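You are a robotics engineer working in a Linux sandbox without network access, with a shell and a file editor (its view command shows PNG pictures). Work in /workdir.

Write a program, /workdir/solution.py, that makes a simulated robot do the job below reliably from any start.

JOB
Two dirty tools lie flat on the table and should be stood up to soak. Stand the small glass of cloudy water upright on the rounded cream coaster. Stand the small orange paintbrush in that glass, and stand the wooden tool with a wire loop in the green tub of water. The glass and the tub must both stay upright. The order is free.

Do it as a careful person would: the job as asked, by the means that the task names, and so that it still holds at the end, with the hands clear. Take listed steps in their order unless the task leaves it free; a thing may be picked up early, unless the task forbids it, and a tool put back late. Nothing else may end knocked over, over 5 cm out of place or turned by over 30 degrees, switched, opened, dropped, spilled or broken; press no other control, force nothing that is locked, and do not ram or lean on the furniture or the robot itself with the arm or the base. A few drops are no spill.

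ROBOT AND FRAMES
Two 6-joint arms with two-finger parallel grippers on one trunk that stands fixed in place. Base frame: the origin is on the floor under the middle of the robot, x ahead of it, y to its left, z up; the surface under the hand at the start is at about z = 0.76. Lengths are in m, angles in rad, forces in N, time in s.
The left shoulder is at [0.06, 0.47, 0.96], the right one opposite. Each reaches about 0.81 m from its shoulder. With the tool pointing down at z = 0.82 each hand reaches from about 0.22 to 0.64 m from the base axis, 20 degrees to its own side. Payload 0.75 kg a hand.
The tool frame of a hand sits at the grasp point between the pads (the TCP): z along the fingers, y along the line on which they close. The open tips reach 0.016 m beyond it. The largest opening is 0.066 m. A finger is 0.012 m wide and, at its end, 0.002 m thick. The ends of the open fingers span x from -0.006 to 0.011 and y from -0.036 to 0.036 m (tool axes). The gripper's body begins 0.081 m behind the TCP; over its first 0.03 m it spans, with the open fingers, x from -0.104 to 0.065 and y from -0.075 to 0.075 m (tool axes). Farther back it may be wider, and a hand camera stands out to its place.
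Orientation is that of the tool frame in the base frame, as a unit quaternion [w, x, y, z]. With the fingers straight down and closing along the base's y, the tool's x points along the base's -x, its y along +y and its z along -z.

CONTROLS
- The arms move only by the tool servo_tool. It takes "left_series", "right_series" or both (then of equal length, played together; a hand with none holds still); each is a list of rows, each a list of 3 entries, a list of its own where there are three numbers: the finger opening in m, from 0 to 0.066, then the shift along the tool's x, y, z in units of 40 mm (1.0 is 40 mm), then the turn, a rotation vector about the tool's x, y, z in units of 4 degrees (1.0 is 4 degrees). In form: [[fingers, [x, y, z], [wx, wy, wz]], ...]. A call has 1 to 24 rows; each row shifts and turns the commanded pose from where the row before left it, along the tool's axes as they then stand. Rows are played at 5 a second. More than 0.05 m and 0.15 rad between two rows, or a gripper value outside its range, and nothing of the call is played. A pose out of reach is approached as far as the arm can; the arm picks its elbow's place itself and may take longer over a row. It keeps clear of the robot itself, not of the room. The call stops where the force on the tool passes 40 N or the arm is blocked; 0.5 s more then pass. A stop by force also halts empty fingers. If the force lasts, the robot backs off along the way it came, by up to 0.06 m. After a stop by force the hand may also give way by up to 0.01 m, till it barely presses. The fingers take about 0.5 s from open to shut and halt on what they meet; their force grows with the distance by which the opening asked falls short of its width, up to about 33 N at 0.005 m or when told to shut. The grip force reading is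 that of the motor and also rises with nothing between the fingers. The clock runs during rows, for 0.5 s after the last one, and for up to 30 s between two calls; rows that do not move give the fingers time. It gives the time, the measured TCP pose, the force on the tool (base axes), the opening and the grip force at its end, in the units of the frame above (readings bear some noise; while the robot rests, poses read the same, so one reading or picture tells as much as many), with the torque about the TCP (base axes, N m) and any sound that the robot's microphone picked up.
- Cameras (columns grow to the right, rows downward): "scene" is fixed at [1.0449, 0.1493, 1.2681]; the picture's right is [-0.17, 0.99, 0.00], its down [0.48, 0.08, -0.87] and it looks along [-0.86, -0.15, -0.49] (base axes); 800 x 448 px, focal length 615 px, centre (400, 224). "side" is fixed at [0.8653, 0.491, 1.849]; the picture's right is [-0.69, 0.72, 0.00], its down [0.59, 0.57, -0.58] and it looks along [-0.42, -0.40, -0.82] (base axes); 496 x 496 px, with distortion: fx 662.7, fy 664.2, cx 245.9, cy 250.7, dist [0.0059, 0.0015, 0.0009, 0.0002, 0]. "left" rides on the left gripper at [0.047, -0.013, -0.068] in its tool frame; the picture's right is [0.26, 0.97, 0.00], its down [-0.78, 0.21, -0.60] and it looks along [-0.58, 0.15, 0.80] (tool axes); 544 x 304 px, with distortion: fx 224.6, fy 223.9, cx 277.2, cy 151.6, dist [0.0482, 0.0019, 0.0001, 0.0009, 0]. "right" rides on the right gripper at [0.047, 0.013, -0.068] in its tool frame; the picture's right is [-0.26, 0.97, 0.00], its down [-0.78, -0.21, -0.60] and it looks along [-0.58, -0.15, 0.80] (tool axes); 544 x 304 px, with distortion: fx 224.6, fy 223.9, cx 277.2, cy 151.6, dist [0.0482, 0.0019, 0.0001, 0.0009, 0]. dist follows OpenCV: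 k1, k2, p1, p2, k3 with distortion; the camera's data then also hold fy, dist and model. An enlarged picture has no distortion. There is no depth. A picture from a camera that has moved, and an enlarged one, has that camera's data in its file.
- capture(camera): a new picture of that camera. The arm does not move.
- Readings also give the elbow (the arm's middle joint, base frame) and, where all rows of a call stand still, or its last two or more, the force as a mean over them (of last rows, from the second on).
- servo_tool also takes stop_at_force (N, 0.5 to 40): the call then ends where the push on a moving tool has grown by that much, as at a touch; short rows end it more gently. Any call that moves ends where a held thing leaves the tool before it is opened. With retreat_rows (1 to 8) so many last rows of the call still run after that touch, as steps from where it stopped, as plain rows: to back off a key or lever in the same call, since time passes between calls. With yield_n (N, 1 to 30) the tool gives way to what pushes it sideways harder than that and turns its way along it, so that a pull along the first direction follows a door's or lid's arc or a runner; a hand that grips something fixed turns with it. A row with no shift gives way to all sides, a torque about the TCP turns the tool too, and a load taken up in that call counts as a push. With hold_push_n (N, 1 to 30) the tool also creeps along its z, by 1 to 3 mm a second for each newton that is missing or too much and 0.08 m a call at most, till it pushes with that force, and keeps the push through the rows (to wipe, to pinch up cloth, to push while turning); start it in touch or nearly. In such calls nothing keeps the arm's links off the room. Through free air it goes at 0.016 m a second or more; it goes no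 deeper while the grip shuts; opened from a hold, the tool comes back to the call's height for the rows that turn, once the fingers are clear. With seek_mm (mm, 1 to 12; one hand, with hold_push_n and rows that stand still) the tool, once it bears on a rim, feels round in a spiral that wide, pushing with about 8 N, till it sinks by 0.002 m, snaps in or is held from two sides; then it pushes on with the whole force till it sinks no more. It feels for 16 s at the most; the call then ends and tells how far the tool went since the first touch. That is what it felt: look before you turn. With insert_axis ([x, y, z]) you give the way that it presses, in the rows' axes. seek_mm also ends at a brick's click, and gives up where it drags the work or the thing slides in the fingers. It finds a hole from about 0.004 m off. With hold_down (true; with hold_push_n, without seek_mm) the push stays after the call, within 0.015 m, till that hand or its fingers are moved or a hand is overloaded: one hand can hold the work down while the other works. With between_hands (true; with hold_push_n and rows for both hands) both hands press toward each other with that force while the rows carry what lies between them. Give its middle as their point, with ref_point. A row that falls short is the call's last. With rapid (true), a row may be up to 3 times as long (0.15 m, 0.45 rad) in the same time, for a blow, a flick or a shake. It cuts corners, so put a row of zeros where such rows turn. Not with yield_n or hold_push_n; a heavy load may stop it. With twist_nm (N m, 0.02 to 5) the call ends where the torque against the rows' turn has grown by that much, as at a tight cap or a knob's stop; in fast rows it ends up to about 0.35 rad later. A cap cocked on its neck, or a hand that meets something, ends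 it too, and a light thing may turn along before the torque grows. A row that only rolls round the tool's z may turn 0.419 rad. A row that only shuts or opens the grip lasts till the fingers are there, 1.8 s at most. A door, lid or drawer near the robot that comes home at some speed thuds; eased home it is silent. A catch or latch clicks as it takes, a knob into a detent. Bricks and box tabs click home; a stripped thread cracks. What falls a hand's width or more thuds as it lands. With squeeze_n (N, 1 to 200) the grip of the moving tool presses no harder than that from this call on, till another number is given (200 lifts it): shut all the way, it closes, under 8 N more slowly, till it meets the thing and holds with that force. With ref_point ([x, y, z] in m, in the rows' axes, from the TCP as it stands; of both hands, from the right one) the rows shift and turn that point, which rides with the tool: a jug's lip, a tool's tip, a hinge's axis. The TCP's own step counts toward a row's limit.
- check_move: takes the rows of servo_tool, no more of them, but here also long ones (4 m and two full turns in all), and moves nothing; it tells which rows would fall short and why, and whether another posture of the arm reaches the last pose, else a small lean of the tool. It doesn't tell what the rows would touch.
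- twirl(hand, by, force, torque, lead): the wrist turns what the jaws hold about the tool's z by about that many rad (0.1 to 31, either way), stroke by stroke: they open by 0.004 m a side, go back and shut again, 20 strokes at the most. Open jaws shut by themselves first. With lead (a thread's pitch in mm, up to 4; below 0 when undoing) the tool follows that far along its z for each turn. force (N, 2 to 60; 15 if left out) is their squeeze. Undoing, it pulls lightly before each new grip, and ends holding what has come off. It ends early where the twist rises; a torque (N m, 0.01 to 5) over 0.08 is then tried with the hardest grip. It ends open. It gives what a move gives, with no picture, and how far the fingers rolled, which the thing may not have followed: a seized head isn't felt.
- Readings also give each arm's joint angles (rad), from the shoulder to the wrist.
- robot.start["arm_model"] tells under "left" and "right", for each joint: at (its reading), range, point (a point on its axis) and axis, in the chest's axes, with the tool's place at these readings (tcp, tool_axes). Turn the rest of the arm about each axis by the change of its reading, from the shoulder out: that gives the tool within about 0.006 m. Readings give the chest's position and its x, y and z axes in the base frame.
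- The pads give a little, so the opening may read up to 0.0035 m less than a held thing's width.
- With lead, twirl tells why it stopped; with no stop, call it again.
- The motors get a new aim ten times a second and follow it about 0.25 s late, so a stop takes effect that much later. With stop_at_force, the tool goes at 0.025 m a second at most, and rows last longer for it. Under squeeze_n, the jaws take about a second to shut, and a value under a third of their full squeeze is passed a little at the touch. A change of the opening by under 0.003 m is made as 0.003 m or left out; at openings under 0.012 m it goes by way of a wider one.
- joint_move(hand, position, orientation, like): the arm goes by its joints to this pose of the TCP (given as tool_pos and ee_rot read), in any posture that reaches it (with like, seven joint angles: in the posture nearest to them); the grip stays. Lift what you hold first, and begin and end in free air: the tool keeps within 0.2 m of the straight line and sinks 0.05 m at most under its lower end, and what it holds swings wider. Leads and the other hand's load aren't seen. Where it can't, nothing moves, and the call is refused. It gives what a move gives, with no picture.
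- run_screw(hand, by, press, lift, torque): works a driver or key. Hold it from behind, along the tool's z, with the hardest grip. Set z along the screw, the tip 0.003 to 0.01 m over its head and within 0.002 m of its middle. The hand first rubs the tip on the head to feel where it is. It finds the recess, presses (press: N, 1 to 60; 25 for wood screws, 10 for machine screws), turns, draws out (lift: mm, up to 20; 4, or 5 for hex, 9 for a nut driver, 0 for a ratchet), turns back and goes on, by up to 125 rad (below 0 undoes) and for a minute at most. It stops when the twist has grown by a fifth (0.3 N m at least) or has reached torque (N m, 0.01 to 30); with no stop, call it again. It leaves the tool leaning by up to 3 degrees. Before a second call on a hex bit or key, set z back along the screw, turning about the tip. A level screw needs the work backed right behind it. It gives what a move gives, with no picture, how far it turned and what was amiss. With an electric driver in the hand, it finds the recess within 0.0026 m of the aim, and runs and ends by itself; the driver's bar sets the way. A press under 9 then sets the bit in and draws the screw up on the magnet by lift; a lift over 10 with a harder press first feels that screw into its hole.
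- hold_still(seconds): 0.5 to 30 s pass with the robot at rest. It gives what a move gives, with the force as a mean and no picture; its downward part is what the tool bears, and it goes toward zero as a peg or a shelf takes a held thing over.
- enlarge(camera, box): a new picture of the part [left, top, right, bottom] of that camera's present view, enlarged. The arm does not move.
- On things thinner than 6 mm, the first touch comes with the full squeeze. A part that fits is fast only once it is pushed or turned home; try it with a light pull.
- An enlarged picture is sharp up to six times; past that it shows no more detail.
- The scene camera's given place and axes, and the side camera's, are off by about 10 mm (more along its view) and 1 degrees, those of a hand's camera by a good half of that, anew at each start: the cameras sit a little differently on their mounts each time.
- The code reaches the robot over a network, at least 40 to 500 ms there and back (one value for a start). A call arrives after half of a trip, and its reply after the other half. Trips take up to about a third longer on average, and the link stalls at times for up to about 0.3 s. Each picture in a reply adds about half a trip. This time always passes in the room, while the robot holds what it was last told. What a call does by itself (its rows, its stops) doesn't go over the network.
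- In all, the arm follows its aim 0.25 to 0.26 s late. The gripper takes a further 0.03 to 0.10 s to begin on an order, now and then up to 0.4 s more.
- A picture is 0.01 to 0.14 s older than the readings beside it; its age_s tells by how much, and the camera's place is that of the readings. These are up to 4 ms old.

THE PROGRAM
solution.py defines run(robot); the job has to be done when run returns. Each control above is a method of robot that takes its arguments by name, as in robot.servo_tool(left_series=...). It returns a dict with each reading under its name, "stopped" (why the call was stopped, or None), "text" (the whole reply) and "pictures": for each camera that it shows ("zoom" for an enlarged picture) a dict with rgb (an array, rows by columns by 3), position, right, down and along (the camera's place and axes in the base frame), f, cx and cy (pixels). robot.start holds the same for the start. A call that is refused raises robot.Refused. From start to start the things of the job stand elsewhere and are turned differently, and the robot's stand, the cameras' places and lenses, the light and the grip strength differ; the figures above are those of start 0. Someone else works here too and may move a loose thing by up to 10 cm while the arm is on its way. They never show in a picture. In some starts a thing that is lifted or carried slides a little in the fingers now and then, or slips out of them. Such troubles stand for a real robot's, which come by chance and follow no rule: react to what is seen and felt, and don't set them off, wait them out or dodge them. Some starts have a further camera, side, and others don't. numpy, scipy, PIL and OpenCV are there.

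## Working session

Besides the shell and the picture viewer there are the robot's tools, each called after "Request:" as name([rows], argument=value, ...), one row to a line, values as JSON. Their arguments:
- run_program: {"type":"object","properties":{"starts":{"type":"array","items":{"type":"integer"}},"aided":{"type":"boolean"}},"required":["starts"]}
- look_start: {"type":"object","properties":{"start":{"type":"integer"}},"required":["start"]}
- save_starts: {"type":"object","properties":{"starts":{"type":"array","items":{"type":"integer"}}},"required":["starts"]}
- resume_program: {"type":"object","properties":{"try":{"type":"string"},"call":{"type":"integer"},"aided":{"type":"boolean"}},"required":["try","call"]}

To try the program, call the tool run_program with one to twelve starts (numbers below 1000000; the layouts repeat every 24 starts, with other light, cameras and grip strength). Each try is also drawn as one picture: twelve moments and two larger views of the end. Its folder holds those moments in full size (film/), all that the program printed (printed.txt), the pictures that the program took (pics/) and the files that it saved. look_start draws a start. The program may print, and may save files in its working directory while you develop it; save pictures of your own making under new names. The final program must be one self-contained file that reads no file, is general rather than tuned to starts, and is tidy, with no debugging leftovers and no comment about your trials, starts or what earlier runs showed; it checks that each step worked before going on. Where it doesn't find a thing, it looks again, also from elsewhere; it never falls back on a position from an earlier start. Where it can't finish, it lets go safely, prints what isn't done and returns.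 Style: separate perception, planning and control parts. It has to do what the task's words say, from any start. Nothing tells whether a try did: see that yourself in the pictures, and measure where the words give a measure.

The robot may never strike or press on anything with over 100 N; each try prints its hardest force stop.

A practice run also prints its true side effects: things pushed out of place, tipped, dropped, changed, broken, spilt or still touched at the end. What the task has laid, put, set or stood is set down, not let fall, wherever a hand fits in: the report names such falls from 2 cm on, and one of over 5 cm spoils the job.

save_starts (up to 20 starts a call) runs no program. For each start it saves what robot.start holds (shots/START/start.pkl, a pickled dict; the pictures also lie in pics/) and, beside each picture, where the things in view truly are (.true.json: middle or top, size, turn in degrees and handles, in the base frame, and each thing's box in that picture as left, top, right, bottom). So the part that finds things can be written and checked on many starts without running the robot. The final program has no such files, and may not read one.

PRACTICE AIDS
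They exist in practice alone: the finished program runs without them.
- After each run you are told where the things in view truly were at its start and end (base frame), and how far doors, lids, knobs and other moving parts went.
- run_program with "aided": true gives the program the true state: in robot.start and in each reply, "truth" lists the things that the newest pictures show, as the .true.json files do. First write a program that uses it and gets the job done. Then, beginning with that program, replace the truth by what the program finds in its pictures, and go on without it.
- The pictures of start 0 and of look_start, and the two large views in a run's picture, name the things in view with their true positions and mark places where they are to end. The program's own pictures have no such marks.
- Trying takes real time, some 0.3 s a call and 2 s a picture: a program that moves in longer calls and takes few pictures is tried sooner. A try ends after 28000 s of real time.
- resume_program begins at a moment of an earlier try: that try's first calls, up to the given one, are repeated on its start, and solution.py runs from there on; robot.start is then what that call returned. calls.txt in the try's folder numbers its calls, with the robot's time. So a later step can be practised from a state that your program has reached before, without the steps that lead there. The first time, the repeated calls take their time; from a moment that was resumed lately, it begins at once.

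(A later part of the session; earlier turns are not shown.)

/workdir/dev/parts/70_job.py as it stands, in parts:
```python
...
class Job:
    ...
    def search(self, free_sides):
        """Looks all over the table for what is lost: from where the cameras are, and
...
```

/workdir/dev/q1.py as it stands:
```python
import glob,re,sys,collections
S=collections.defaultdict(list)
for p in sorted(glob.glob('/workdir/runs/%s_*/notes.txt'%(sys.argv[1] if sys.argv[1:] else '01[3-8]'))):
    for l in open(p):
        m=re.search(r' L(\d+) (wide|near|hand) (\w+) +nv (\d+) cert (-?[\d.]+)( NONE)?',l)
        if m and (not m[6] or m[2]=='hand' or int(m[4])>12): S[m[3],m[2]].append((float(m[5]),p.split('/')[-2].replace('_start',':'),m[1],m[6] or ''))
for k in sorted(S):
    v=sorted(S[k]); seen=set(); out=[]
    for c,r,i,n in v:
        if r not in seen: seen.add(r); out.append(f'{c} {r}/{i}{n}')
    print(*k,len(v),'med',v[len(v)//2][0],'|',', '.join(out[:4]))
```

Request:
run_program(starts=[137,138,139,140,141,142,143,144,145,146], aided=true)

```text
start 137: the program ran to its end; ended at 705 s after 518 calls; force stops 0; side effects: none; picture: runs/020_start137/film.png
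truly, at the start (base frame, m): small glass middle [0.622, -0.121, 0.785], turned -141.0 degrees; round clay coaster middle [0.329, -0.055, 0.764], turned -112.0 degrees; small paintbrush middle [0.517, -0.132, 0.762], turned -115.0 degrees; wire loop tool middle [0.514, -0.261, 0.766], turned -86.0 degrees; clay reclaim tub middle [0.557, 0.116, 0.793], turned 65.0 degrees; clear plastic film middle [0.388, 0.101, 0.773], its own corners [[0.304, 0.171, 0.76], [0.291, 0.051, 0.76], [0.472, 0.031, 0.76], [0.486, 0.148, 0.76]], 99% lying open; clear parts tray middle [0.386, 0.095, 0.769], turned -90.0 degrees; instruction leaflet middle [0.377, 0.089, 0.76], its own corners [[0.288, 0.147, 0.76], [0.308, 0.009, 0.76], [0.466, 0.032, 0.76], [0.446, 0.17, 0.76]], 100% lying open; used paper towel middle [0.344, 0.297, 0.765], its own corners [[0.296, 0.328, 0.763], [0.341, 0.24, 0.765], [0.392, 0.266, 0.763], [0.347, 0.354, 0.764]], 100% lying open; used paper towel middle [0.334, 0.321, 0.77], its own corners [[0.289, 0.383, 0.769], [0.352, 0.245, 0.768], [0.379, 0.259, 0.771], [0.316, 0.397, 0.771]], 90% lying open; lid middle [0.672, 0.109, 0.88], turned -96.0 degrees; clay mould tube middle [0.521, 0.295, 0.784], turned -90.0 degrees; vitamin bottle middle [0.672, 0.109, 0.823], turned -96.0 degrees; wheel speed dial middle [0.412, 0.381, 0.799], turned to 0.0 degrees (shut 0.0, open 180.0); vase shaping guide middle [0.366, 0.367, 0.767], turned -90.0 degrees; cardboard box middle [0.426, 0.386, 0.801], turned -71.0 degrees
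truly, at the end (base frame, m): small glass middle [0.329, -0.055, 0.793], turned -155.0 degrees; round clay coaster middle [0.329, -0.055, 0.764], turned -112.0 degrees; small paintbrush middle [0.327, -0.045, 0.81], turned -79.0 degrees; wire loop tool middle [0.566, 0.099, 0.813], turned 114.0 degrees; clay reclaim tub middle [0.557, 0.116, 0.793], turned 65.0 degrees; wheel head middle [0.408, 0.446, 0.841], turned -90.0 degrees; wheel spindle middle [0.408, 0.446, 0.832], turned to -0.0 degrees (shut 0.0, open 360.0); splash pan middle [0.408, 0.446, 0.827], turned -79.0 degrees; wheel speed dial middle [0.412, 0.381, 0.799], turned to 0.0 degrees (shut 0.0, open 180.0); mini pottery wheel middle [0.408, 0.446, 0.796], turned -79.0 degrees; cardboard box middle [0.426, 0.386, 0.801], turned -71.0 degrees; used paper towel middle [0.334, 0.321, 0.77], its own corners [[0.289, 0.383, 0.769], [0.352, 0.245, 0.768], [0.379, 0.259, 0.771], [0.316, 0.397, 0.771]], 90% lying open; vase shaping guide middle [0.366, 0.367, 0.767], turned -90.0 degrees; bowl shaping guide middle [0.381, 0.382, 0.767], turned -90.0 degrees; smeared foil scrap middle [0.291, 0.429, 0.764], its own corners [[0.269, 0.457, 0.763], [0.275, 0.397, 0.763], [0.313, 0.401, 0.763], [0.307, 0.461, 0.763]], 100% lying open; clay comb middle [0.34, 0.444, 0.764], turned -90.0 degrees
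truly, parts that move: wheel speed dial turns from 0 (shut) to 180 (open) degrees: 0 at the start, 0 to 0 on the way, 0 at the end; wheel spindle turns from 0 (shut) to 360 (open) degrees: -0 at the start, -0 to -0 on the way, -0 at the end
Trying again: the paintbrush is not where it was.

start 138: the program ran to its end; ended at 446 s after 374 calls; force stops 0; side effects: none; picture: runs/020_start138/film.png
truly, at the start (base frame, m): small glass middle [0.406, 0.049, 0.785], turned -42.0 degrees; round clay coaster middle [0.303, 0.032, 0.764], turned 85.0 degrees; small paintbrush middle [0.525, 0.023, 0.762], turned -151.0 degrees; wire loop tool middle [0.279, -0.045, 0.766], turned 169.0 degrees; clay reclaim tub middle [0.502, 0.168, 0.793], turned 132.0 degrees; clear plastic film middle [0.338, 0.251, 0.773], its own corners [[0.254, 0.321, 0.76], [0.241, 0.201, 0.76], [0.422, 0.181, 0.76], [0.436, 0.298, 0.76]], 99% lying open; clear parts tray middle [0.336, 0.245, 0.769], turned -90.0 degrees; instruction leaflet middle [0.327, 0.239, 0.76], its own corners [[0.238, 0.297, 0.76], [0.258, 0.159, 0.76], [0.416, 0.182, 0.76], [0.396, 0.32, 0.76]], 100% lying open; lid middle [0.622, 0.259, 0.88], turned -96.0 degrees; used paper towel middle [0.294, 0.447, 0.765], its own corners [[0.246, 0.477, 0.763], [0.292, 0.39, 0.765], [0.342, 0.416, 0.763], [0.297, 0.504, 0.764]], 100% lying open; used paper towel middle [0.285, 0.471, 0.77], its own corners [[0.24, 0.533, 0.769], [0.302, 0.395, 0.768], [0.329, 0.409, 0.771], [0.267, 0.547, 0.771]], 90% lying open
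truly, at the end (base frame, m): small glass middle [0.31, 0.031, 0.793], turned -43.0 degrees; round clay coaster middle [0.303, 0.032, 0.764], turned 85.0 degrees; small paintbrush middle [0.301, 0.025, 0.81], turned 45.0 degrees; wire loop tool middle [0.52, 0.179, 0.814], turned -145.0 degrees; clay reclaim tub middle [0.503, 0.168, 0.793], turned 132.0 degrees; wheel speed dial middle [0.362, 0.531, 0.799], turned to 0.0 degrees (shut 0.0, open 180.0); used paper towel middle [0.294, 0.447, 0.765], its own corners [[0.246, 0.477, 0.763], [0.292, 0.39, 0.765], [0.342, 0.416, 0.763], [0.297, 0.504, 0.764]], 100% lying open; wheel head middle [0.358, 0.596, 0.841], turned -90.0 degrees; used paper towel middle [0.285, 0.471, 0.77], its own corners [[0.24, 0.533, 0.769], [0.302, 0.395, 0.768], [0.329, 0.409, 0.771], [0.267, 0.547, 0.771]], 90% lying open; cardboard box middle [0.376, 0.536, 0.801], turned -71.0 degrees; clear plastic film middle [0.338, 0.251, 0.773], its own corners [[0.254, 0.321, 0.76], [0.241, 0.201, 0.76], [0.422, 0.181, 0.76], [0.436, 0.298, 0.76]], 99% lying open; splash pan middle [0.358, 0.596, 0.827], turned -79.0 degrees; vase shaping guide middle [0.316, 0.517, 0.767], turned -90.0 degrees; clear parts tray middle [0.336, 0.245, 0.769], turned -90.0 degrees; bowl shaping guide middle [0.331, 0.531, 0.767], turned -90.0 degrees; instruction leaflet middle [0.327, 0.239, 0.76], its own corners [[0.238, 0.297, 0.76], [0.258, 0.159, 0.76], [0.416, 0.182, 0.76], [0.396, 0.32, 0.76]], 100% lying open
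truly, parts that move: wheel speed dial turns from 0 (shut) to 180 (open) degrees: 0 at the start, 0 to 0 on the way, 0 at the end

start 139: the program ran to its end; ended at 413 s after 373 calls; force stops 0; side effects: none; picture: runs/020_start139/film.png
truly, at the start (base frame, m): small glass middle [0.443, 0.037, 0.785], turned 108.0 degrees; round clay coaster middle [0.34, 0.073, 0.764], turned 72.0 degrees; small paintbrush middle [0.498, -0.111, 0.762], turned 35.0 degrees; wire loop tool middle [0.366, -0.127, 0.766], turned -68.0 degrees; clay reclaim tub middle [0.551, 0.129, 0.793], turned 128.0 degrees; clear plastic film middle [0.338, 0.251, 0.773], its own corners [[0.254, 0.321, 0.76], [0.241, 0.201, 0.76], [0.422, 0.181, 0.76], [0.436, 0.298, 0.76]], 99% lying open; clear parts tray middle [0.336, 0.245, 0.769], turned -90.0 degrees; instruction leaflet middle [0.327, 0.239, 0.76], its own corners [[0.238, 0.297, 0.76], [0.258, 0.159, 0.76], [0.416, 0.182, 0.76], [0.396, 0.32, 0.76]], 100% lying open; lid middle [0.622, 0.259, 0.88], turned -96.0 degrees; vitamin bottle middle [0.622, 0.259, 0.823], turned -96.0 degrees; clay mould tube middle [0.471, 0.445, 0.784], turned -90.0 degrees; used paper towel middle [0.294, 0.447, 0.765], its own corners [[0.246, 0.477, 0.763], [0.292, 0.39, 0.765], [0.342, 0.416, 0.763], [0.297, 0.504, 0.764]], 100% lying open; used paper towel middle [0.285, 0.471, 0.77], its own corners [[0.24, 0.533, 0.769], [0.302, 0.395, 0.768], [0.329, 0.409, 0.771], [0.267, 0.547, 0.771]], 90% lying open; clay press middle [0.488, 0.471, 0.788], turned -71.0 degrees; torn foil strip middle [0.544, 0.512, 0.832], turned -90.0 degrees; wheel speed dial middle [0.362, 0.531, 0.799], turned to 0.0 degrees (shut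 0.0, open 180.0)
truly, at the end (base frame, m): small glass middle [0.342, 0.071, 0.793], turned 108.0 degrees; round clay coaster middle [0.34, 0.073, 0.764], turned 72.0 degrees; small paintbrush middle [0.336, 0.079, 0.81], turned -57.0 degrees; wire loop tool middle [0.569, 0.136, 0.813], turned -164.0 degrees; clay reclaim tub middle [0.551, 0.129, 0.793], turned 128.0 degrees; wheel speed dial middle [0.362, 0.531, 0.799], turned to 0.0 degrees (shut 0.0, open 180.0); wheel head middle [0.358, 0.596, 0.841], turned -90.0 degrees; used paper towel middle [0.294, 0.447, 0.765], its own corners [[0.246, 0.477, 0.763], [0.292, 0.39, 0.765], [0.342, 0.416, 0.763], [0.297, 0.504, 0.764]], 100% lying open; used paper towel middle [0.285, 0.471, 0.77], its own corners [[0.24, 0.533, 0.769], [0.302, 0.395, 0.768], [0.329, 0.409, 0.771], [0.267, 0.547, 0.771]], 90% lying open; cardboard box middle [0.376, 0.536, 0.801], turned -71.0 degrees; clear plastic film middle [0.338, 0.251, 0.773], its own corners [[0.254, 0.321, 0.76], [0.241, 0.201, 0.76], [0.422, 0.181, 0.76], [0.436, 0.298, 0.76]], 99% lying open; clay mould tube middle [0.471, 0.445, 0.784], turned -90.0 degrees; splash pan middle [0.358, 0.596, 0.827], turned -79.0 degrees; vase shaping guide middle [0.316, 0.517, 0.767], turned -90.0 degrees; clear parts tray middle [0.336, 0.245, 0.769], turned -90.0 degrees; bowl shaping guide middle [0.331, 0.531, 0.767], turned -90.0 degrees
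truly, parts that move: wheel speed dial turns from 0 (shut) to 180 (open) degrees: 0 at the start, 0 to 0 on the way, 0 at the end
Trying again: the paintbrush is not where it was.

start 140: the program ran to its end; ended at 415 s after 434 calls; force stops 0; side effects: none; picture: runs/020_start140/film.png
truly, at the start (base frame, m): small glass middle [0.35, 0.091, 0.785], turned -22.0 degrees; round clay coaster middle [0.249, 0.062, 0.764], turned 42.0 degrees; small paintbrush middle [0.533, -0.068, 0.762], turned 179.0 degrees; wire loop tool middle [0.405, -0.107, 0.766], turned -19.0 degrees; clay reclaim tub middle [0.493, 0.085, 0.793], turned 165.0 degrees; clear plastic film middle [0.338, 0.301, 0.773], its own corners [[0.254, 0.371, 0.76], [0.241, 0.251, 0.76], [0.422, 0.231, 0.76], [0.436, 0.348, 0.76]], 99% lying open; clear parts tray middle [0.336, 0.295, 0.769], turned -90.0 degrees; instruction leaflet middle [0.327, 0.289, 0.76], its own corners [[0.238, 0.347, 0.76], [0.258, 0.209, 0.76], [0.416, 0.232, 0.76], [0.396, 0.37, 0.76]], 100% lying open; lid middle [0.622, 0.309, 0.88], turned -96.0 degrees; vitamin bottle middle [0.622, 0.309, 0.823], turned -96.0 degrees; clay mould tube middle [0.471, 0.495, 0.784], turned -90.0 degrees; used paper towel middle [0.294, 0.497, 0.765], its own corners [[0.246, 0.527, 0.763], [0.292, 0.44, 0.765], [0.342, 0.466, 0.763], [0.297, 0.554, 0.764]], 100% lying open; used paper towel middle [0.285, 0.521, 0.77], its own corners [[0.24, 0.583, 0.769], [0.302, 0.445, 0.768], [0.329, 0.459, 0.771], [0.267, 0.597, 0.771]], 90% lying open; clay press middle [0.488, 0.521, 0.788], turned -71.0 degrees; wheel speed dial middle [0.362, 0.581, 0.799], turned to 0.0 degrees (shut 0.0, open 180.0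); torn foil strip middle [0.544, 0.562, 0.832], turned -90.0 degrees
truly, at the end (base frame, m): small glass middle [0.252, 0.06, 0.793], turned -22.0 degrees; round clay coaster middle [0.249, 0.062, 0.764], turned 42.0 degrees; small paintbrush middle [0.243, 0.057, 0.81], turned 17.0 degrees; wire loop tool middle [0.499, 0.066, 0.813], turned 120.0 degrees; clay reclaim tub middle [0.493, 0.085, 0.793], turned 165.0 degrees; clear plastic film middle [0.338, 0.301, 0.773], its own corners [[0.254, 0.371, 0.76], [0.241, 0.251, 0.76], [0.422, 0.231, 0.76], [0.436, 0.348, 0.76]], 99% lying open; clear parts tray middle [0.336, 0.295, 0.769], turned -90.0 degrees; instruction leaflet middle [0.327, 0.289, 0.76], its own corners [[0.238, 0.347, 0.76], [0.258, 0.209, 0.76], [0.416, 0.232, 0.76], [0.396, 0.37, 0.76]], 100% lying open; used paper towel middle [0.294, 0.497, 0.765], its own corners [[0.246, 0.527, 0.763], [0.292, 0.44, 0.765], [0.342, 0.466, 0.763], [0.297, 0.554, 0.764]], 100% lying open; used paper towel middle [0.285, 0.521, 0.77], its own corners [[0.24, 0.583, 0.769], [0.302, 0.445, 0.768], [0.329, 0.459, 0.771], [0.267, 0.597, 0.771]], 90% lying open; wheel speed dial middle [0.362, 0.581, 0.799], turned to 0.0 degrees (shut 0.0, open 180.0); clay mould tube middle [0.471, 0.495, 0.784], turned -90.0 degrees; wheel head middle [0.358, 0.646, 0.841], turned -90.0 degrees; cardboard box middle [0.376, 0.586, 0.801], turned -71.0 degrees; vase shaping guide middle [0.316, 0.567, 0.767], turned -90.0 degrees; lid middle [0.622, 0.309, 0.88], turned -96.0 degrees
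truly, parts that move: wheel speed dial turns from 0 (shut) to 180 (open) degrees: 0 at the start, 0 to 0 on the way, 0 at the end; tea light carton lid turns from 0 (shut) to 170 (open) degrees: -0 at the start, -0 to -0 on the way, -0 at the end
Trying again: the left arm stopped: stopped in row 10 (left hand): the held thing left the tool; the commanded pose is now the measured one.

start 141: the program ran to its end; ended at 402 s after 390 calls; force stops 0; side effects: none; picture: runs/020_start141/film.png
truly, at the start (base frame, m): small glass middle [0.567, -0.096, 0.785], turned -133.0 degrees; round clay coaster middle [0.306, 0.066, 0.764], turned 93.0 degrees; small paintbrush middle [0.436, -0.059, 0.762], turned 50.0 degrees; wire loop tool middle [0.338, -0.174, 0.766], turned 129.0 degrees; clay reclaim tub middle [0.552, 0.15, 0.793], turned 120.0 degrees; clear plastic film middle [0.388, 0.201, 0.773], its own corners [[0.304, 0.271, 0.76], [0.291, 0.151, 0.76], [0.472, 0.131, 0.76], [0.486, 0.248, 0.76]], 99% lying open; clear parts tray middle [0.386, 0.195, 0.769], turned -90.0 degrees; instruction leaflet middle [0.377, 0.189, 0.76], its own corners [[0.288, 0.247, 0.76], [0.308, 0.109, 0.76], [0.466, 0.132, 0.76], [0.446, 0.27, 0.76]], 100% lying open; used paper towel middle [0.344, 0.397, 0.765], its own corners [[0.296, 0.427, 0.763], [0.342, 0.34, 0.765], [0.392, 0.366, 0.763], [0.347, 0.454, 0.764]], 100% lying open; lid middle [0.672, 0.209, 0.88], turned -96.0 degrees; used paper towel middle [0.335, 0.421, 0.77], its own corners [[0.29, 0.483, 0.769], [0.352, 0.345, 0.768], [0.379, 0.359, 0.771], [0.317, 0.497, 0.771]], 90% lying open; clay mould tube middle [0.521, 0.395, 0.784], turned -90.0 degrees; vitamin bottle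 middle [0.672, 0.209, 0.823], turned -96.0 degrees; vase shaping guide middle [0.366, 0.467, 0.767], turned -90.0 degrees; wheel speed dial middle [0.412, 0.481, 0.799], turned to 0.0 degrees (shut 0.0, open 180.0); cardboard box middle [0.426, 0.486, 0.801], turned -71.0 degrees
truly, at the end (base frame, m): small glass middle [0.306, 0.062, 0.793], turned -132.0 degrees; round clay coaster middle [0.306, 0.066, 0.764], turned 93.0 degrees; small paintbrush middle [0.299, 0.07, 0.81], turned -57.0 degrees; wire loop tool middle [0.572, 0.149, 0.814], turned -178.0 degrees; clay reclaim tub middle [0.552, 0.15, 0.793], turned 120.0 degrees; wheel head middle [0.408, 0.546, 0.841], turned -90.0 degrees; wheel spindle middle [0.408, 0.546, 0.832], turned to -0.0 degrees (shut 0.0, open 360.0); used paper towel middle [0.335, 0.421, 0.77], its own corners [[0.29, 0.483, 0.769], [0.352, 0.345, 0.768], [0.379, 0.359, 0.771], [0.317, 0.497, 0.771]], 90% lying open; wheel speed dial middle [0.412, 0.481, 0.799], turned to 0.0 degrees (shut 0.0, open 180.0); used paper towel middle [0.344, 0.397, 0.765], its own corners [[0.296, 0.427, 0.763], [0.342, 0.34, 0.765], [0.392, 0.366, 0.763], [0.347, 0.454, 0.764]], 100% lying open; splash pan middle [0.408, 0.546, 0.827], turned -79.0 degrees; cardboard box middle [0.426, 0.486, 0.801], turned -71.0 degrees; vase shaping guide middle [0.366, 0.467, 0.767], turned -90.0 degrees; bowl shaping guide middle [0.381, 0.481, 0.767], turned -90.0 degrees; mini pottery wheel middle [0.408, 0.546, 0.796], turned -79.0 degrees; smeared foil scrap middle [0.291, 0.529, 0.764], its own corners [[0.269, 0.557, 0.763], [0.275, 0.497, 0.763], [0.313, 0.501, 0.763], [0.307, 0.561, 0.763]], 100% lying open
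truly, parts that move: wheel speed dial turns from 0 (shut) to 180 (open) degrees: 0 at the start, 0 to 0 on the way, 0 at the end; wheel spindle turns from 0 (shut) to 360 (open) degrees: -0 at the start, -0 to -0 on the way, -0 at the end

start 142: the program ran to its end; ended at 438 s after 383 calls; force stops 0; side effects: none; picture: runs/020_start142/film.png
truly, at the start (base frame, m): small glass middle [0.588, 0.046, 0.785], turned -90.0 degrees; round clay coaster middle [0.25, -0.044, 0.764], turned -165.0 degrees; small paintbrush middle [0.465, -0.051, 0.762], turned -22.0 degrees; wire loop tool middle [0.343, -0.116, 0.766], turned 99.0 degrees; clay reclaim tub middle [0.493, 0.099, 0.793], turned -58.0 degrees; clear plastic film middle [0.338, 0.251, 0.773], its own corners [[0.254, 0.321, 0.76], [0.241, 0.201, 0.76], [0.422, 0.181, 0.76], [0.436, 0.298, 0.76]], 99% lying open; clear parts tray middle [0.336, 0.245, 0.769], turned -90.0 degrees; instruction leaflet middle [0.327, 0.239, 0.76], its own corners [[0.238, 0.297, 0.76], [0.258, 0.159, 0.76], [0.416, 0.182, 0.76], [0.396, 0.32, 0.76]], 100% lying open; lid middle [0.622, 0.259, 0.88], turned -96.0 degrees; vitamin bottle middle [0.622, 0.259, 0.823], turned -96.0 degrees; used paper towel middle [0.294, 0.447, 0.765], its own corners [[0.246, 0.477, 0.763], [0.292, 0.39, 0.765], [0.342, 0.416, 0.763], [0.297, 0.504, 0.764]], 100% lying open; clay mould tube middle [0.471, 0.445, 0.784], turned -90.0 degrees; used paper towel middle [0.285, 0.471, 0.77], its own corners [[0.24, 0.533, 0.769], [0.302, 0.395, 0.768], [0.329, 0.409, 0.771], [0.267, 0.547, 0.771]], 90% lying open
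truly, at the end (base frame, m): small glass middle [0.256, -0.048, 0.793], turned -151.0 degrees; round clay coaster middle [0.25, -0.044, 0.764], turned -164.0 degrees; small paintbrush middle [0.246, -0.044, 0.81], turned -32.0 degrees; wire loop tool middle [0.499, 0.08, 0.814], turned 101.0 degrees; clay reclaim tub middle [0.493, 0.099, 0.793], turned -58.0 degrees; wheel speed dial middle [0.362, 0.531, 0.799], turned to 0.0 degrees (shut 0.0, open 180.0); wheel head middle [0.358, 0.596, 0.841], turned -90.0 degrees; used paper towel middle [0.294, 0.447, 0.765], its own corners [[0.246, 0.477, 0.763], [0.292, 0.39, 0.765], [0.342, 0.416, 0.763], [0.297, 0.504, 0.764]], 100% lying open; used paper towel middle [0.285, 0.471, 0.77], its own corners [[0.24, 0.533, 0.769], [0.302, 0.395, 0.768], [0.329, 0.409, 0.771], [0.267, 0.547, 0.771]], 90% lying open; cardboard box middle [0.376, 0.536, 0.801], turned -71.0 degrees; clear plastic film middle [0.338, 0.251, 0.773], its own corners [[0.254, 0.321, 0.76], [0.241, 0.201, 0.76], [0.422, 0.181, 0.76], [0.436, 0.298, 0.76]], 99% lying open; clay mould tube middle [0.471, 0.445, 0.784], turned -90.0 degrees; splash pan middle [0.358, 0.596, 0.827], turned -79.0 degrees; vase shaping guide middle [0.316, 0.517, 0.767], turned -90.0 degrees; clear parts tray middle [0.336, 0.245, 0.769], turned -90.0 degrees; bowl shaping guide middle [0.331, 0.531, 0.767], turned -90.0 degrees
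truly, parts that move: wheel speed dial turns from 0 (shut) to 180 (open) degrees: 0 at the start, 0 to 0 on the way, 0 at the end; tea light carton lid turns from 0 (shut) to 170 (open) degrees: -0 at the start, -0 to -0 on the way, -0 at the end

start 143: the program ran to its end; ended at 436 s after 381 calls; force stops 0; side effects: none; picture: runs/020_start143/film.png
truly, at the start (base frame, m): small glass middle [0.544, 0.0, 0.785], turned -138.0 degrees; round clay coaster middle [0.31, 0.074, 0.764], turned 47.0 degrees; small paintbrush middle [0.586, -0.164, 0.762], turned 99.0 degrees; wire loop tool middle [0.326, -0.159, 0.766], turned -174.0 degrees; clay reclaim tub middle [0.586, 0.095, 0.793], turned 8.0 degrees; clear plastic film middle [0.388, 0.201, 0.773], its own corners [[0.304, 0.271, 0.76], [0.291, 0.151, 0.76], [0.472, 0.131, 0.76], [0.486, 0.248, 0.76]], 99% lying open; clear parts tray middle [0.386, 0.195, 0.769], turned -90.0 degrees; instruction leaflet middle [0.377, 0.189, 0.76], its own corners [[0.288, 0.247, 0.76], [0.308, 0.109, 0.76], [0.466, 0.132, 0.76], [0.446, 0.27, 0.76]], 100% lying open; used paper towel middle [0.344, 0.397, 0.765], its own corners [[0.296, 0.427, 0.763], [0.342, 0.34, 0.765], [0.392, 0.366, 0.763], [0.347, 0.454, 0.764]], 100% lying open; lid middle [0.672, 0.209, 0.88], turned -96.0 degrees; used paper towel middle [0.335, 0.421, 0.77], its own corners [[0.29, 0.483, 0.769], [0.352, 0.345, 0.768], [0.379, 0.359, 0.771], [0.317, 0.497, 0.771]], 90% lying open; vitamin bottle middle [0.672, 0.209, 0.823], turned -96.0 degrees; vase shaping guide middle [0.366, 0.467, 0.767], turned -90.0 degrees; wheel speed dial middle [0.412, 0.481, 0.799], turned to 0.0 degrees (shut 0.0, open 180.0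); cardboard box middle [0.426, 0.486, 0.801], turned -71.0 degrees; bowl shaping guide middle [0.381, 0.481, 0.767], turned -90.0 degrees
truly, at the end (base frame, m): small glass middle [0.31, 0.075, 0.793], turned -137.0 degrees; round clay coaster middle [0.31, 0.074, 0.764], turned 47.0 degrees; small paintbrush middle [0.304, 0.084, 0.81], turned -64.0 degrees; wire loop tool middle [0.602, 0.097, 0.813], turned 176.0 degrees; clay reclaim tub middle [0.583, 0.096, 0.793], turned 9.0 degrees; wheel head middle [0.408, 0.546, 0.841], turned -90.0 degrees; wheel spindle middle [0.408, 0.546, 0.832], turned to -0.0 degrees (shut 0.0, open 360.0); wheel speed dial middle [0.412, 0.481, 0.799], turned to 0.0 degrees (shut 0.0, open 180.0); used paper towel middle [0.335, 0.421, 0.77], its own corners [[0.29, 0.483, 0.769], [0.352, 0.345, 0.768], [0.379, 0.359, 0.771], [0.317, 0.497, 0.771]], 90% lying open; splash pan middle [0.408, 0.546, 0.827], turned -79.0 degrees; used paper towel middle [0.344, 0.397, 0.765], its own corners [[0.296, 0.427, 0.763], [0.342, 0.34, 0.765], [0.392, 0.366, 0.763], [0.347, 0.454, 0.764]], 100% lying open; cardboard box middle [0.426, 0.486, 0.801], turned -71.0 degrees; vase shaping guide middle [0.366, 0.467, 0.767], turned -90.0 degrees; bowl shaping guide middle [0.381, 0.481, 0.767], turned -90.0 degrees; mini pottery wheel middle [0.408, 0.546, 0.796], turned -79.0 degrees; smeared foil scrap middle [0.291, 0.529, 0.764], its own corners [[0.269, 0.557, 0.763], [0.275, 0.497, 0.763], [0.313, 0.501, 0.763], [0.307, 0.561, 0.763]], 100% lying open
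truly, parts that move: wheel speed dial turns from 0 (shut) to 180 (open) degrees: 0 at the start, 0 to 0 on the way, 0 at the end; wheel spindle turns from 0 (shut) to 360 (open) degrees: -0 at the start, -0 to -0 on the way, -0 at the end

start 144: the program ran to its end; ended at 492 s after 489 calls; force stops 0; side effects: none; picture: runs/020_start144/film.png
truly, at the start (base frame, m): small glass middle [0.574, -0.072, 0.785], turned -102.0 degrees; round clay coaster middle [0.3, -0.037, 0.764], turned 163.0 degrees; small paintbrush middle [0.458, -0.107, 0.762], turned 39.0 degrees; wire loop tool middle [0.341, -0.2, 0.766], turned -19.0 degrees; clay reclaim tub middle [0.551, 0.215, 0.793], turned 170.0 degrees; clear plastic film middle [0.388, 0.201, 0.773], its own corners [[0.304, 0.271, 0.76], [0.291, 0.151, 0.76], [0.472, 0.131, 0.76], [0.486, 0.248, 0.76]], 99% lying open; clear parts tray middle [0.386, 0.195, 0.769], turned -90.0 degrees; instruction leaflet middle [0.377, 0.189, 0.76], its own corners [[0.288, 0.247, 0.76], [0.308, 0.109, 0.76], [0.466, 0.132, 0.76], [0.446, 0.27, 0.76]], 100% lying open; used paper towel middle [0.344, 0.397, 0.765], its own corners [[0.296, 0.428, 0.763], [0.341, 0.34, 0.765], [0.392, 0.366, 0.763], [0.347, 0.454, 0.764]], 100% lying open; lid middle [0.672, 0.209, 0.88], turned -96.0 degrees; used paper towel middle [0.334, 0.421, 0.77], its own corners [[0.289, 0.483, 0.769], [0.352, 0.345, 0.768], [0.379, 0.359, 0.771], [0.316, 0.497, 0.771]], 90% lying open; clay mould tube middle [0.521, 0.395, 0.784], turned -90.0 degrees; vitamin bottle middle [0.672, 0.209, 0.823], turned -96.0 degrees; vase shaping guide middle [0.366, 0.467, 0.767], turned -90.0 degrees; wheel speed dial middle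 [0.412, 0.481, 0.799], turned to 0.0 degrees (shut 0.0, open 180.0); cardboard box middle [0.426, 0.486, 0.801], turned -71.0 degrees
truly, at the end (base frame, m): small glass middle [0.306, -0.035, 0.793], turned -132.0 degrees; round clay coaster middle [0.3, -0.037, 0.764], turned 163.0 degrees; small paintbrush middle [0.3, -0.026, 0.81], turned -49.0 degrees; wire loop tool middle [0.556, 0.234, 0.813], turned -117.0 degrees; clay reclaim tub middle [0.551, 0.215, 0.793], turned 170.0 degrees; wheel head middle [0.408, 0.546, 0.841], turned -90.0 degrees; wheel speed dial middle [0.412, 0.481, 0.799], turned to 0.0 degrees (shut 0.0, open 180.0); used paper towel middle [0.334, 0.421, 0.77], its own corners [[0.289, 0.483, 0.769], [0.352, 0.345, 0.768], [0.379, 0.359, 0.771], [0.316, 0.497, 0.771]], 90% lying open; wheel spindle middle [0.408, 0.546, 0.832], turned to -0.0 degrees (shut 0.0, open 360.0); used paper towel middle [0.344, 0.397, 0.765], its own corners [[0.296, 0.428, 0.763], [0.341, 0.34, 0.765], [0.392, 0.366, 0.763], [0.347, 0.454, 0.764]], 100% lying open; splash pan middle [0.408, 0.546, 0.827], turned -79.0 degrees; cardboard box middle [0.426, 0.486, 0.801], turned -71.0 degrees; vase shaping guide middle [0.366, 0.467, 0.767], turned -90.0 degrees; bowl shaping guide middle [0.381, 0.482, 0.767], turned -90.0 degrees; mini pottery wheel middle [0.408, 0.546, 0.796], turned -79.0 degrees; smeared foil scrap middle [0.291, 0.529, 0.764], its own corners [[0.269, 0.557, 0.763], [0.275, 0.497, 0.763], [0.313, 0.501, 0.763], [0.307, 0.561, 0.763]], 100% lying open
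truly, parts that move: wheel speed dial turns from 0 (shut) to 180 (open) degrees: 0 at the start, 0 to 0 on the way, 0 at the end; wheel spindle turns from 0 (shut) to 360 (open) degrees: -0 at the start, -0 to -0 on the way, -0 at the end
Trying again: the paintbrush is not where it was.
Trying again: the left arm stopped: stopped in row 5 (left hand): the held thing left the tool; the commanded pose is now the measured one.

start 145: the program ran to its end; ended at 341 s after 315 calls; force stops 0; side effects: none; picture: runs/020_start145/film.png
truly, at the start (base frame, m): small glass middle [0.444, -0.017, 0.785], turned -85.0 degrees; round clay coaster middle [0.293, 0.039, 0.764], turned -94.0 degrees; small paintbrush middle [0.446, -0.124, 0.762], turned 72.0 degrees; wire loop tool middle [0.306, -0.051, 0.766], turned -179.0 degrees; clay reclaim tub middle [0.544, 0.066, 0.793], turned 164.0 degrees; clear plastic film middle [0.388, 0.201, 0.773], its own corners [[0.304, 0.271, 0.76], [0.291, 0.151, 0.76], [0.472, 0.131, 0.76], [0.486, 0.248, 0.76]], 99% lying open; clear parts tray middle [0.386, 0.195, 0.769], turned -90.0 degrees; instruction leaflet middle [0.377, 0.189, 0.76], its own corners [[0.288, 0.247, 0.76], [0.308, 0.109, 0.76], [0.466, 0.132, 0.76], [0.446, 0.27, 0.76]], 100% lying open; lid middle [0.672, 0.209, 0.88], turned -96.0 degrees; used paper towel middle [0.344, 0.397, 0.765], its own corners [[0.296, 0.427, 0.763], [0.342, 0.34, 0.765], [0.392, 0.366, 0.763], [0.347, 0.454, 0.764]], 100% lying open; used paper towel middle [0.335, 0.421, 0.77], its own corners [[0.29, 0.483, 0.769], [0.352, 0.345, 0.768], [0.379, 0.359, 0.771], [0.317, 0.497, 0.771]], 90% lying open; vitamin bottle middle [0.672, 0.209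, 0.823], turned -96.0 degrees; vase shaping guide middle [0.366, 0.467, 0.767], turned -90.0 degrees; wheel speed dial middle [0.412, 0.481, 0.799], turned to 0.0 degrees (shut 0.0, open 180.0); cardboard box middle [0.426, 0.486, 0.801], turned -71.0 degrees; bowl shaping guide middle [0.381, 0.481, 0.767], turned -90.0 degrees
truly, at the end (base frame, m): small glass middle [0.296, 0.042, 0.793], turned -85.0 degrees; round clay coaster middle [0.293, 0.039, 0.764], turned -94.0 degrees; small paintbrush middle [0.29, 0.051, 0.81], turned -57.0 degrees; wire loop tool middle [0.563, 0.066, 0.813], turned 179.0 degrees; clay reclaim tub middle [0.544, 0.066, 0.793], turned 164.0 degrees; wheel head middle [0.408, 0.546, 0.841], turned -90.0 degrees; wheel speed dial middle [0.412, 0.481, 0.799], turned to 0.0 degrees (shut 0.0, open 180.0); wheel spindle middle [0.408, 0.546, 0.832], turned to -0.0 degrees (shut 0.0, open 360.0); used paper towel middle [0.335, 0.421, 0.77], its own corners [[0.29, 0.483, 0.769], [0.352, 0.345, 0.768], [0.379, 0.359, 0.771], [0.317, 0.497, 0.771]], 90% lying open; used paper towel middle [0.344, 0.397, 0.765], its own corners [[0.296, 0.427, 0.763], [0.342, 0.34, 0.765], [0.392, 0.366, 0.763], [0.347, 0.454, 0.764]], 100% lying open; splash pan middle [0.408, 0.546, 0.827], turned -79.0 degrees; cardboard box middle [0.426, 0.486, 0.801], turned -71.0 degrees; vase shaping guide middle [0.366, 0.467, 0.767], turned -90.0 degrees; bowl shaping guide middle [0.381, 0.481, 0.767], turned -90.0 degrees; mini pottery wheel middle [0.408, 0.546, 0.796], turned -79.0 degrees; smeared foil scrap middle [0.291, 0.529, 0.764], its own corners [[0.269, 0.557, 0.763], [0.275, 0.497, 0.763], [0.313, 0.501, 0.763], [0.307, 0.561, 0.763]], 100%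 lying open
truly, parts that move: wheel speed dial turns from 0 (shut) to 180 (open) degrees: 0 at the start, 0 to 0 on the way, 0 at the end; wheel spindle turns from 0 (shut) to 360 (open) degrees: -0 at the start, -0 to -0 on the way, -0 at the end

start 146: the program ran to its end; ended at 529 s after 500 calls; force stops 0; side effects: none; picture: runs/020_start146/film.png
truly, at the start (base frame, m): small glass middle [0.353, -0.03, 0.785], turned -176.0 degrees; round clay coaster middle [0.384, 0.115, 0.764], turned 74.0 degrees; small paintbrush middle [0.47, -0.054, 0.762], turned -160.0 degrees; wire loop tool middle [0.321, -0.136, 0.766], turned 44.0 degrees; clay reclaim tub middle [0.565, 0.049, 0.793], turned -130.0 degrees; clear plastic film middle [0.338, 0.251, 0.773], its own corners [[0.254, 0.321, 0.76], [0.241, 0.201, 0.76], [0.422, 0.181, 0.76], [0.436, 0.298, 0.76]], 99% lying open; clear parts tray middle [0.336, 0.245, 0.769], turned -90.0 degrees; instruction leaflet middle [0.327, 0.239, 0.76], its own corners [[0.238, 0.297, 0.76], [0.258, 0.159, 0.76], [0.416, 0.182, 0.76], [0.396, 0.32, 0.76]], 100% lying open; lid middle [0.622, 0.259, 0.88], turned -96.0 degrees; vitamin bottle middle [0.622, 0.259, 0.823], turned -96.0 degrees; clay mould tube middle [0.471, 0.445, 0.784], turned -90.0 degrees; used paper towel middle [0.294, 0.447, 0.765], its own corners [[0.246, 0.477, 0.763], [0.292, 0.39, 0.765], [0.342, 0.416, 0.763], [0.297, 0.504, 0.764]], 100% lying open; used paper towel middle [0.285, 0.471, 0.77], its own corners [[0.24, 0.533, 0.769], [0.302, 0.395, 0.768], [0.329, 0.409, 0.771], [0.267, 0.547, 0.771]], 90% lying open; clay press middle [0.488, 0.471, 0.788], turned -71.0 degrees; torn foil strip middle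 [0.544, 0.512, 0.832], turned -90.0 degrees; sticky note pad middle [0.701, 0.26, 0.784], turned -95.0 degrees
truly, at the end (base frame, m): small glass middle [0.386, 0.108, 0.793], turned -177.0 degrees; round clay coaster middle [0.384, 0.115, 0.764], turned 74.0 degrees; small paintbrush middle [0.395, 0.114, 0.81], turned -157.0 degrees; wire loop tool middle [0.577, 0.034, 0.813], turned 124.0 degrees; clay reclaim tub middle [0.565, 0.049, 0.793], turned -130.0 degrees; wheel speed dial middle [0.362, 0.531, 0.799], turned to 0.0 degrees (shut 0.0, open 180.0); wheel head middle [0.358, 0.596, 0.841], turned -90.0 degrees; used paper towel middle [0.294, 0.447, 0.765], its own corners [[0.246, 0.477, 0.763], [0.292, 0.39, 0.765], [0.342, 0.416, 0.763], [0.297, 0.504, 0.764]], 100% lying open; used paper towel middle [0.285, 0.471, 0.77], its own corners [[0.24, 0.533, 0.769], [0.302, 0.395, 0.768], [0.329, 0.409, 0.771], [0.267, 0.547, 0.771]], 90% lying open; cardboard box middle [0.376, 0.536, 0.801], turned -71.0 degrees; clear plastic film middle [0.338, 0.251, 0.773], its own corners [[0.254, 0.321, 0.76], [0.241, 0.201, 0.76], [0.422, 0.181, 0.76], [0.436, 0.298, 0.76]], 99% lying open; clay mould tube middle [0.471, 0.445, 0.784], turned -90.0 degrees; splash pan middle [0.358, 0.596, 0.827], turned -79.0 degrees; vase shaping guide middle [0.316, 0.517, 0.767], turned -90.0 degrees; clear parts tray middle [0.336, 0.245, 0.769], turned -90.0 degrees; bowl shaping guide middle [0.331, 0.531, 0.767], turned -90.0 degrees
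truly, parts that move: wheel speed dial turns from 0 (shut) to 180 (open) degrees: 0 at the start, 0 to 0 on the way, 0 at the end; tea light carton lid turns from 0 (shut) to 170 (open) degrees: -0 at the start, -0 to -0 on the way, -0 at the end
Trying again: the paintbrush is not where it was.
```

```bash
cd /workdir/dev; export OMP_NUM_THREADS=1 OPENBLAS_NUM_THREADS=1; cat > an.py <<'E'
import glob,re,sys,numpy as np
for p in sorted(glob.glob('/workdir/runs/%s_*/notes.txt'%sys.argv[1])):
    out=[]; moves=''
    for l in open(p):
        l=re.sub(r' +',' ',l).replace('[ ','[').replace(' ]',']').strip(); n=l.split()[0][1:]; body=l.split('] ',1)[1]
        if body.startswith('MOVE '): w=body.split(); moves+=' '+w[1][0]+w[2][0]+('~' if 'relayed' in w else '')
        elif body.startswith('MOVED'):
            v=np.array(re.search(r'\[(.*?)\]',body)[1].split(),float)
            if not(('paintb' in body or 'loop' in body) and v[2]<-3 and np.linalg.norm(v)<30): out.append(n+' '+body[6:].split(' since')[0].replace('small ',''))
        elif body.startswith(('LET','STOP','lowered False')): out.append(n+' '+body.replace('<run_path>.Setback: ','')[:60]) if 'STOPPED' not in body or 'force' in body else 0
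        elif body.startswith('fit') and (body.count('7')<1 or 'scene' not in body): out.append(body)
        elif m:=re.search(r'shift \[(.*?)\] ([\d.]+) err \[(.*?)\] ([\d.]+)',body):
            s,e=(np.array(m[i].split(),float) for i in(1,3))
            if np.linalg.norm(s)>11 or float(m[2])>9 or np.linalg.norm(e)>14 or float(m[4])>9: out.append(n+' '+body.replace(' nv 4',''))
        elif 'NONE' in body and ('wide' in body or 'hand' in body or 'paint' not in body and 'wire' not in body): out.append(n+' '+body)
        elif m:=re.search(r'touched \[(.*?)\]',body):
            v=np.array(m[1].split(),float)
            if abs(v).max()>4.5: out.append(n+' '+body)
    print(p.split('/')[-2],moves); [print('    ',o) for o in out]
E
python3 an.py 020; python3 q1.py '020' | cut -c1-90
```

```text
020_start137  gr pr wr~ wl pr~ pr
     173 paintbrush [71. -1. 0.]
     178 LET_GO the paintbrush is not where it was
     395 touched [7.5 5.8 1.] fz 3.50
     421 touched [4.8 4.6 0.4] fz 3.60
     470 touched [12.5 8.3 -1.4] fz 2.70
020_start138  gl wl pr~ pl
     141 touched [5.1 -2.7 -0.9] fz 5.60
     187 touched [5. -7.1 0.] fz 2.40
     281 touched [1.8 5.2 2.8] fz 2.20
020_start139  gl wl pr pr
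     256 paintbrush [93. 4. 0.]
     261 LET_GO the paintbrush is not where it was
020_start140  gl wl pr~ pl pl
     338 LET_GO the left arm stopped: stopped in row 10 (left hand): 
     408 L52 hand paint cert 3.76 shift [2.2 4.4 13.5] 12.39 err [-13.4 1.1 -7.9] 11.79
020_start141  gr pr wr~ wl
     262 touched [4.6 4. -0.] fz 3.60
020_start142  gl pr wr~ wl
     191 touched [8.3 3.4 -1.5] fz 2.90
020_start143  gr pr wr~ wl
     280 touched [6.9 5. -1.7] fz 6.60
020_start144  gr pr pr wr~ wl wl
     176 paintbrush [1. 62. 0.]
     181 LET_GO the paintbrush is not where it was
     245 L29 hand paint cert 3.15 shift [1.1 1.6 -2.6] 8.84 err [0.8 2.6 1.6] 11.49
     299 touched [9.8 7.5 -0.1] fz 3.60
     328 touched [7.8 5.3 -0.4] fz 2.40
     376 touched [4.6 -3.8 0.7] fz 1.60
     384 LET_GO the left arm stopped: stopped in row 5 (left hand): t
     442 touched [7.5 -11.7 0.9] fz 2.00
     449 L55 hand wire cert 2.63 shift [13.1 0.1 -0.1] 1.72 err [-1.2 3.9 -0.9] 0.97
020_start145  gr pr wl
     197 touched [12.4 15.2 -0.1] fz 1.10
     203 L19 hand paint cert 2.52 shift [19.2 0.5 -1.6] 1.03 err [0.9 3.3 -0.3] 1.76
020_start146  gl wr~ wl pr~ pl~ pl
     213 touched [4.8 3.7 0.7] fz 4.80
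     310 paintbrush [-4. 50. 0.]
     311 paintbrush [-2. 20. 0.]
     315 LET_GO the paintbrush is not where it was
coast near 66 med 1.25 | 0.89 020:143/11, 0.89 020:146/9, 0.94 020:141/11, 0.96 020:137/9
coast wide 10 med 1.8 | 1.62 020:140/1, 1.65 020:143/1, 1.68 020:137/1, 1.74 020:141/1
glass hand 30 med 2.09 | 1.42 020:139/10, 1.47 020:145/10, 1.5 020:138/10, 1.55 020:142/10
glass near 86 med 2.04 | 1.18 020:140/5, 1.53 020:138/5, 1.53 020:144/30, 1.55 020:145/5
glass wide 10 med 2.27 | 1.54 020:145/2, 1.6 020:140/2, 1.68 020:139/2, 1.84 020:138/2
paint hand 38 med 2.84 | 1.82 020:141/19, 1.94 020:140/34, 1.99 020:137/48, 2.16 020:146/4
paint near 77 med 1.89 | 1.06 020:138/49, 1.4 020:141/18, 1.5 020:139/40, 1.53 020:137/47
paint wide 13 med 1.99 | 1.37 020:139/38, 1.84 020:137/24, 1.89 020:145/4, 1.92 020:143/4
tub near 68 med 1.75 | 1.46 020:138/23, 1.51 020:137/38, 1.52 020:144/59, 1.58 020:145/35
tub wide 10 med 1.91 | 1.85 020:144/0, 1.88 020:146/0, 1.89 020:137/0, 1.89 020:140/0
wire hand 45 med 2.81 | 2.14 020:143/40, 2.24 020:138/20, 2.24 020:140/19, 2.37 020:142/43
wire near 80 med 1.89 | 1.53 020:143/30, 1.57 020:137/44, 1.61 020:140/57, 1.62 020:138/27
wire wide 10 med 2.09 | 1.94 020:146/3, 2.01 020:145/3, 2.07 020:137/3, 2.08 020:141/3
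```

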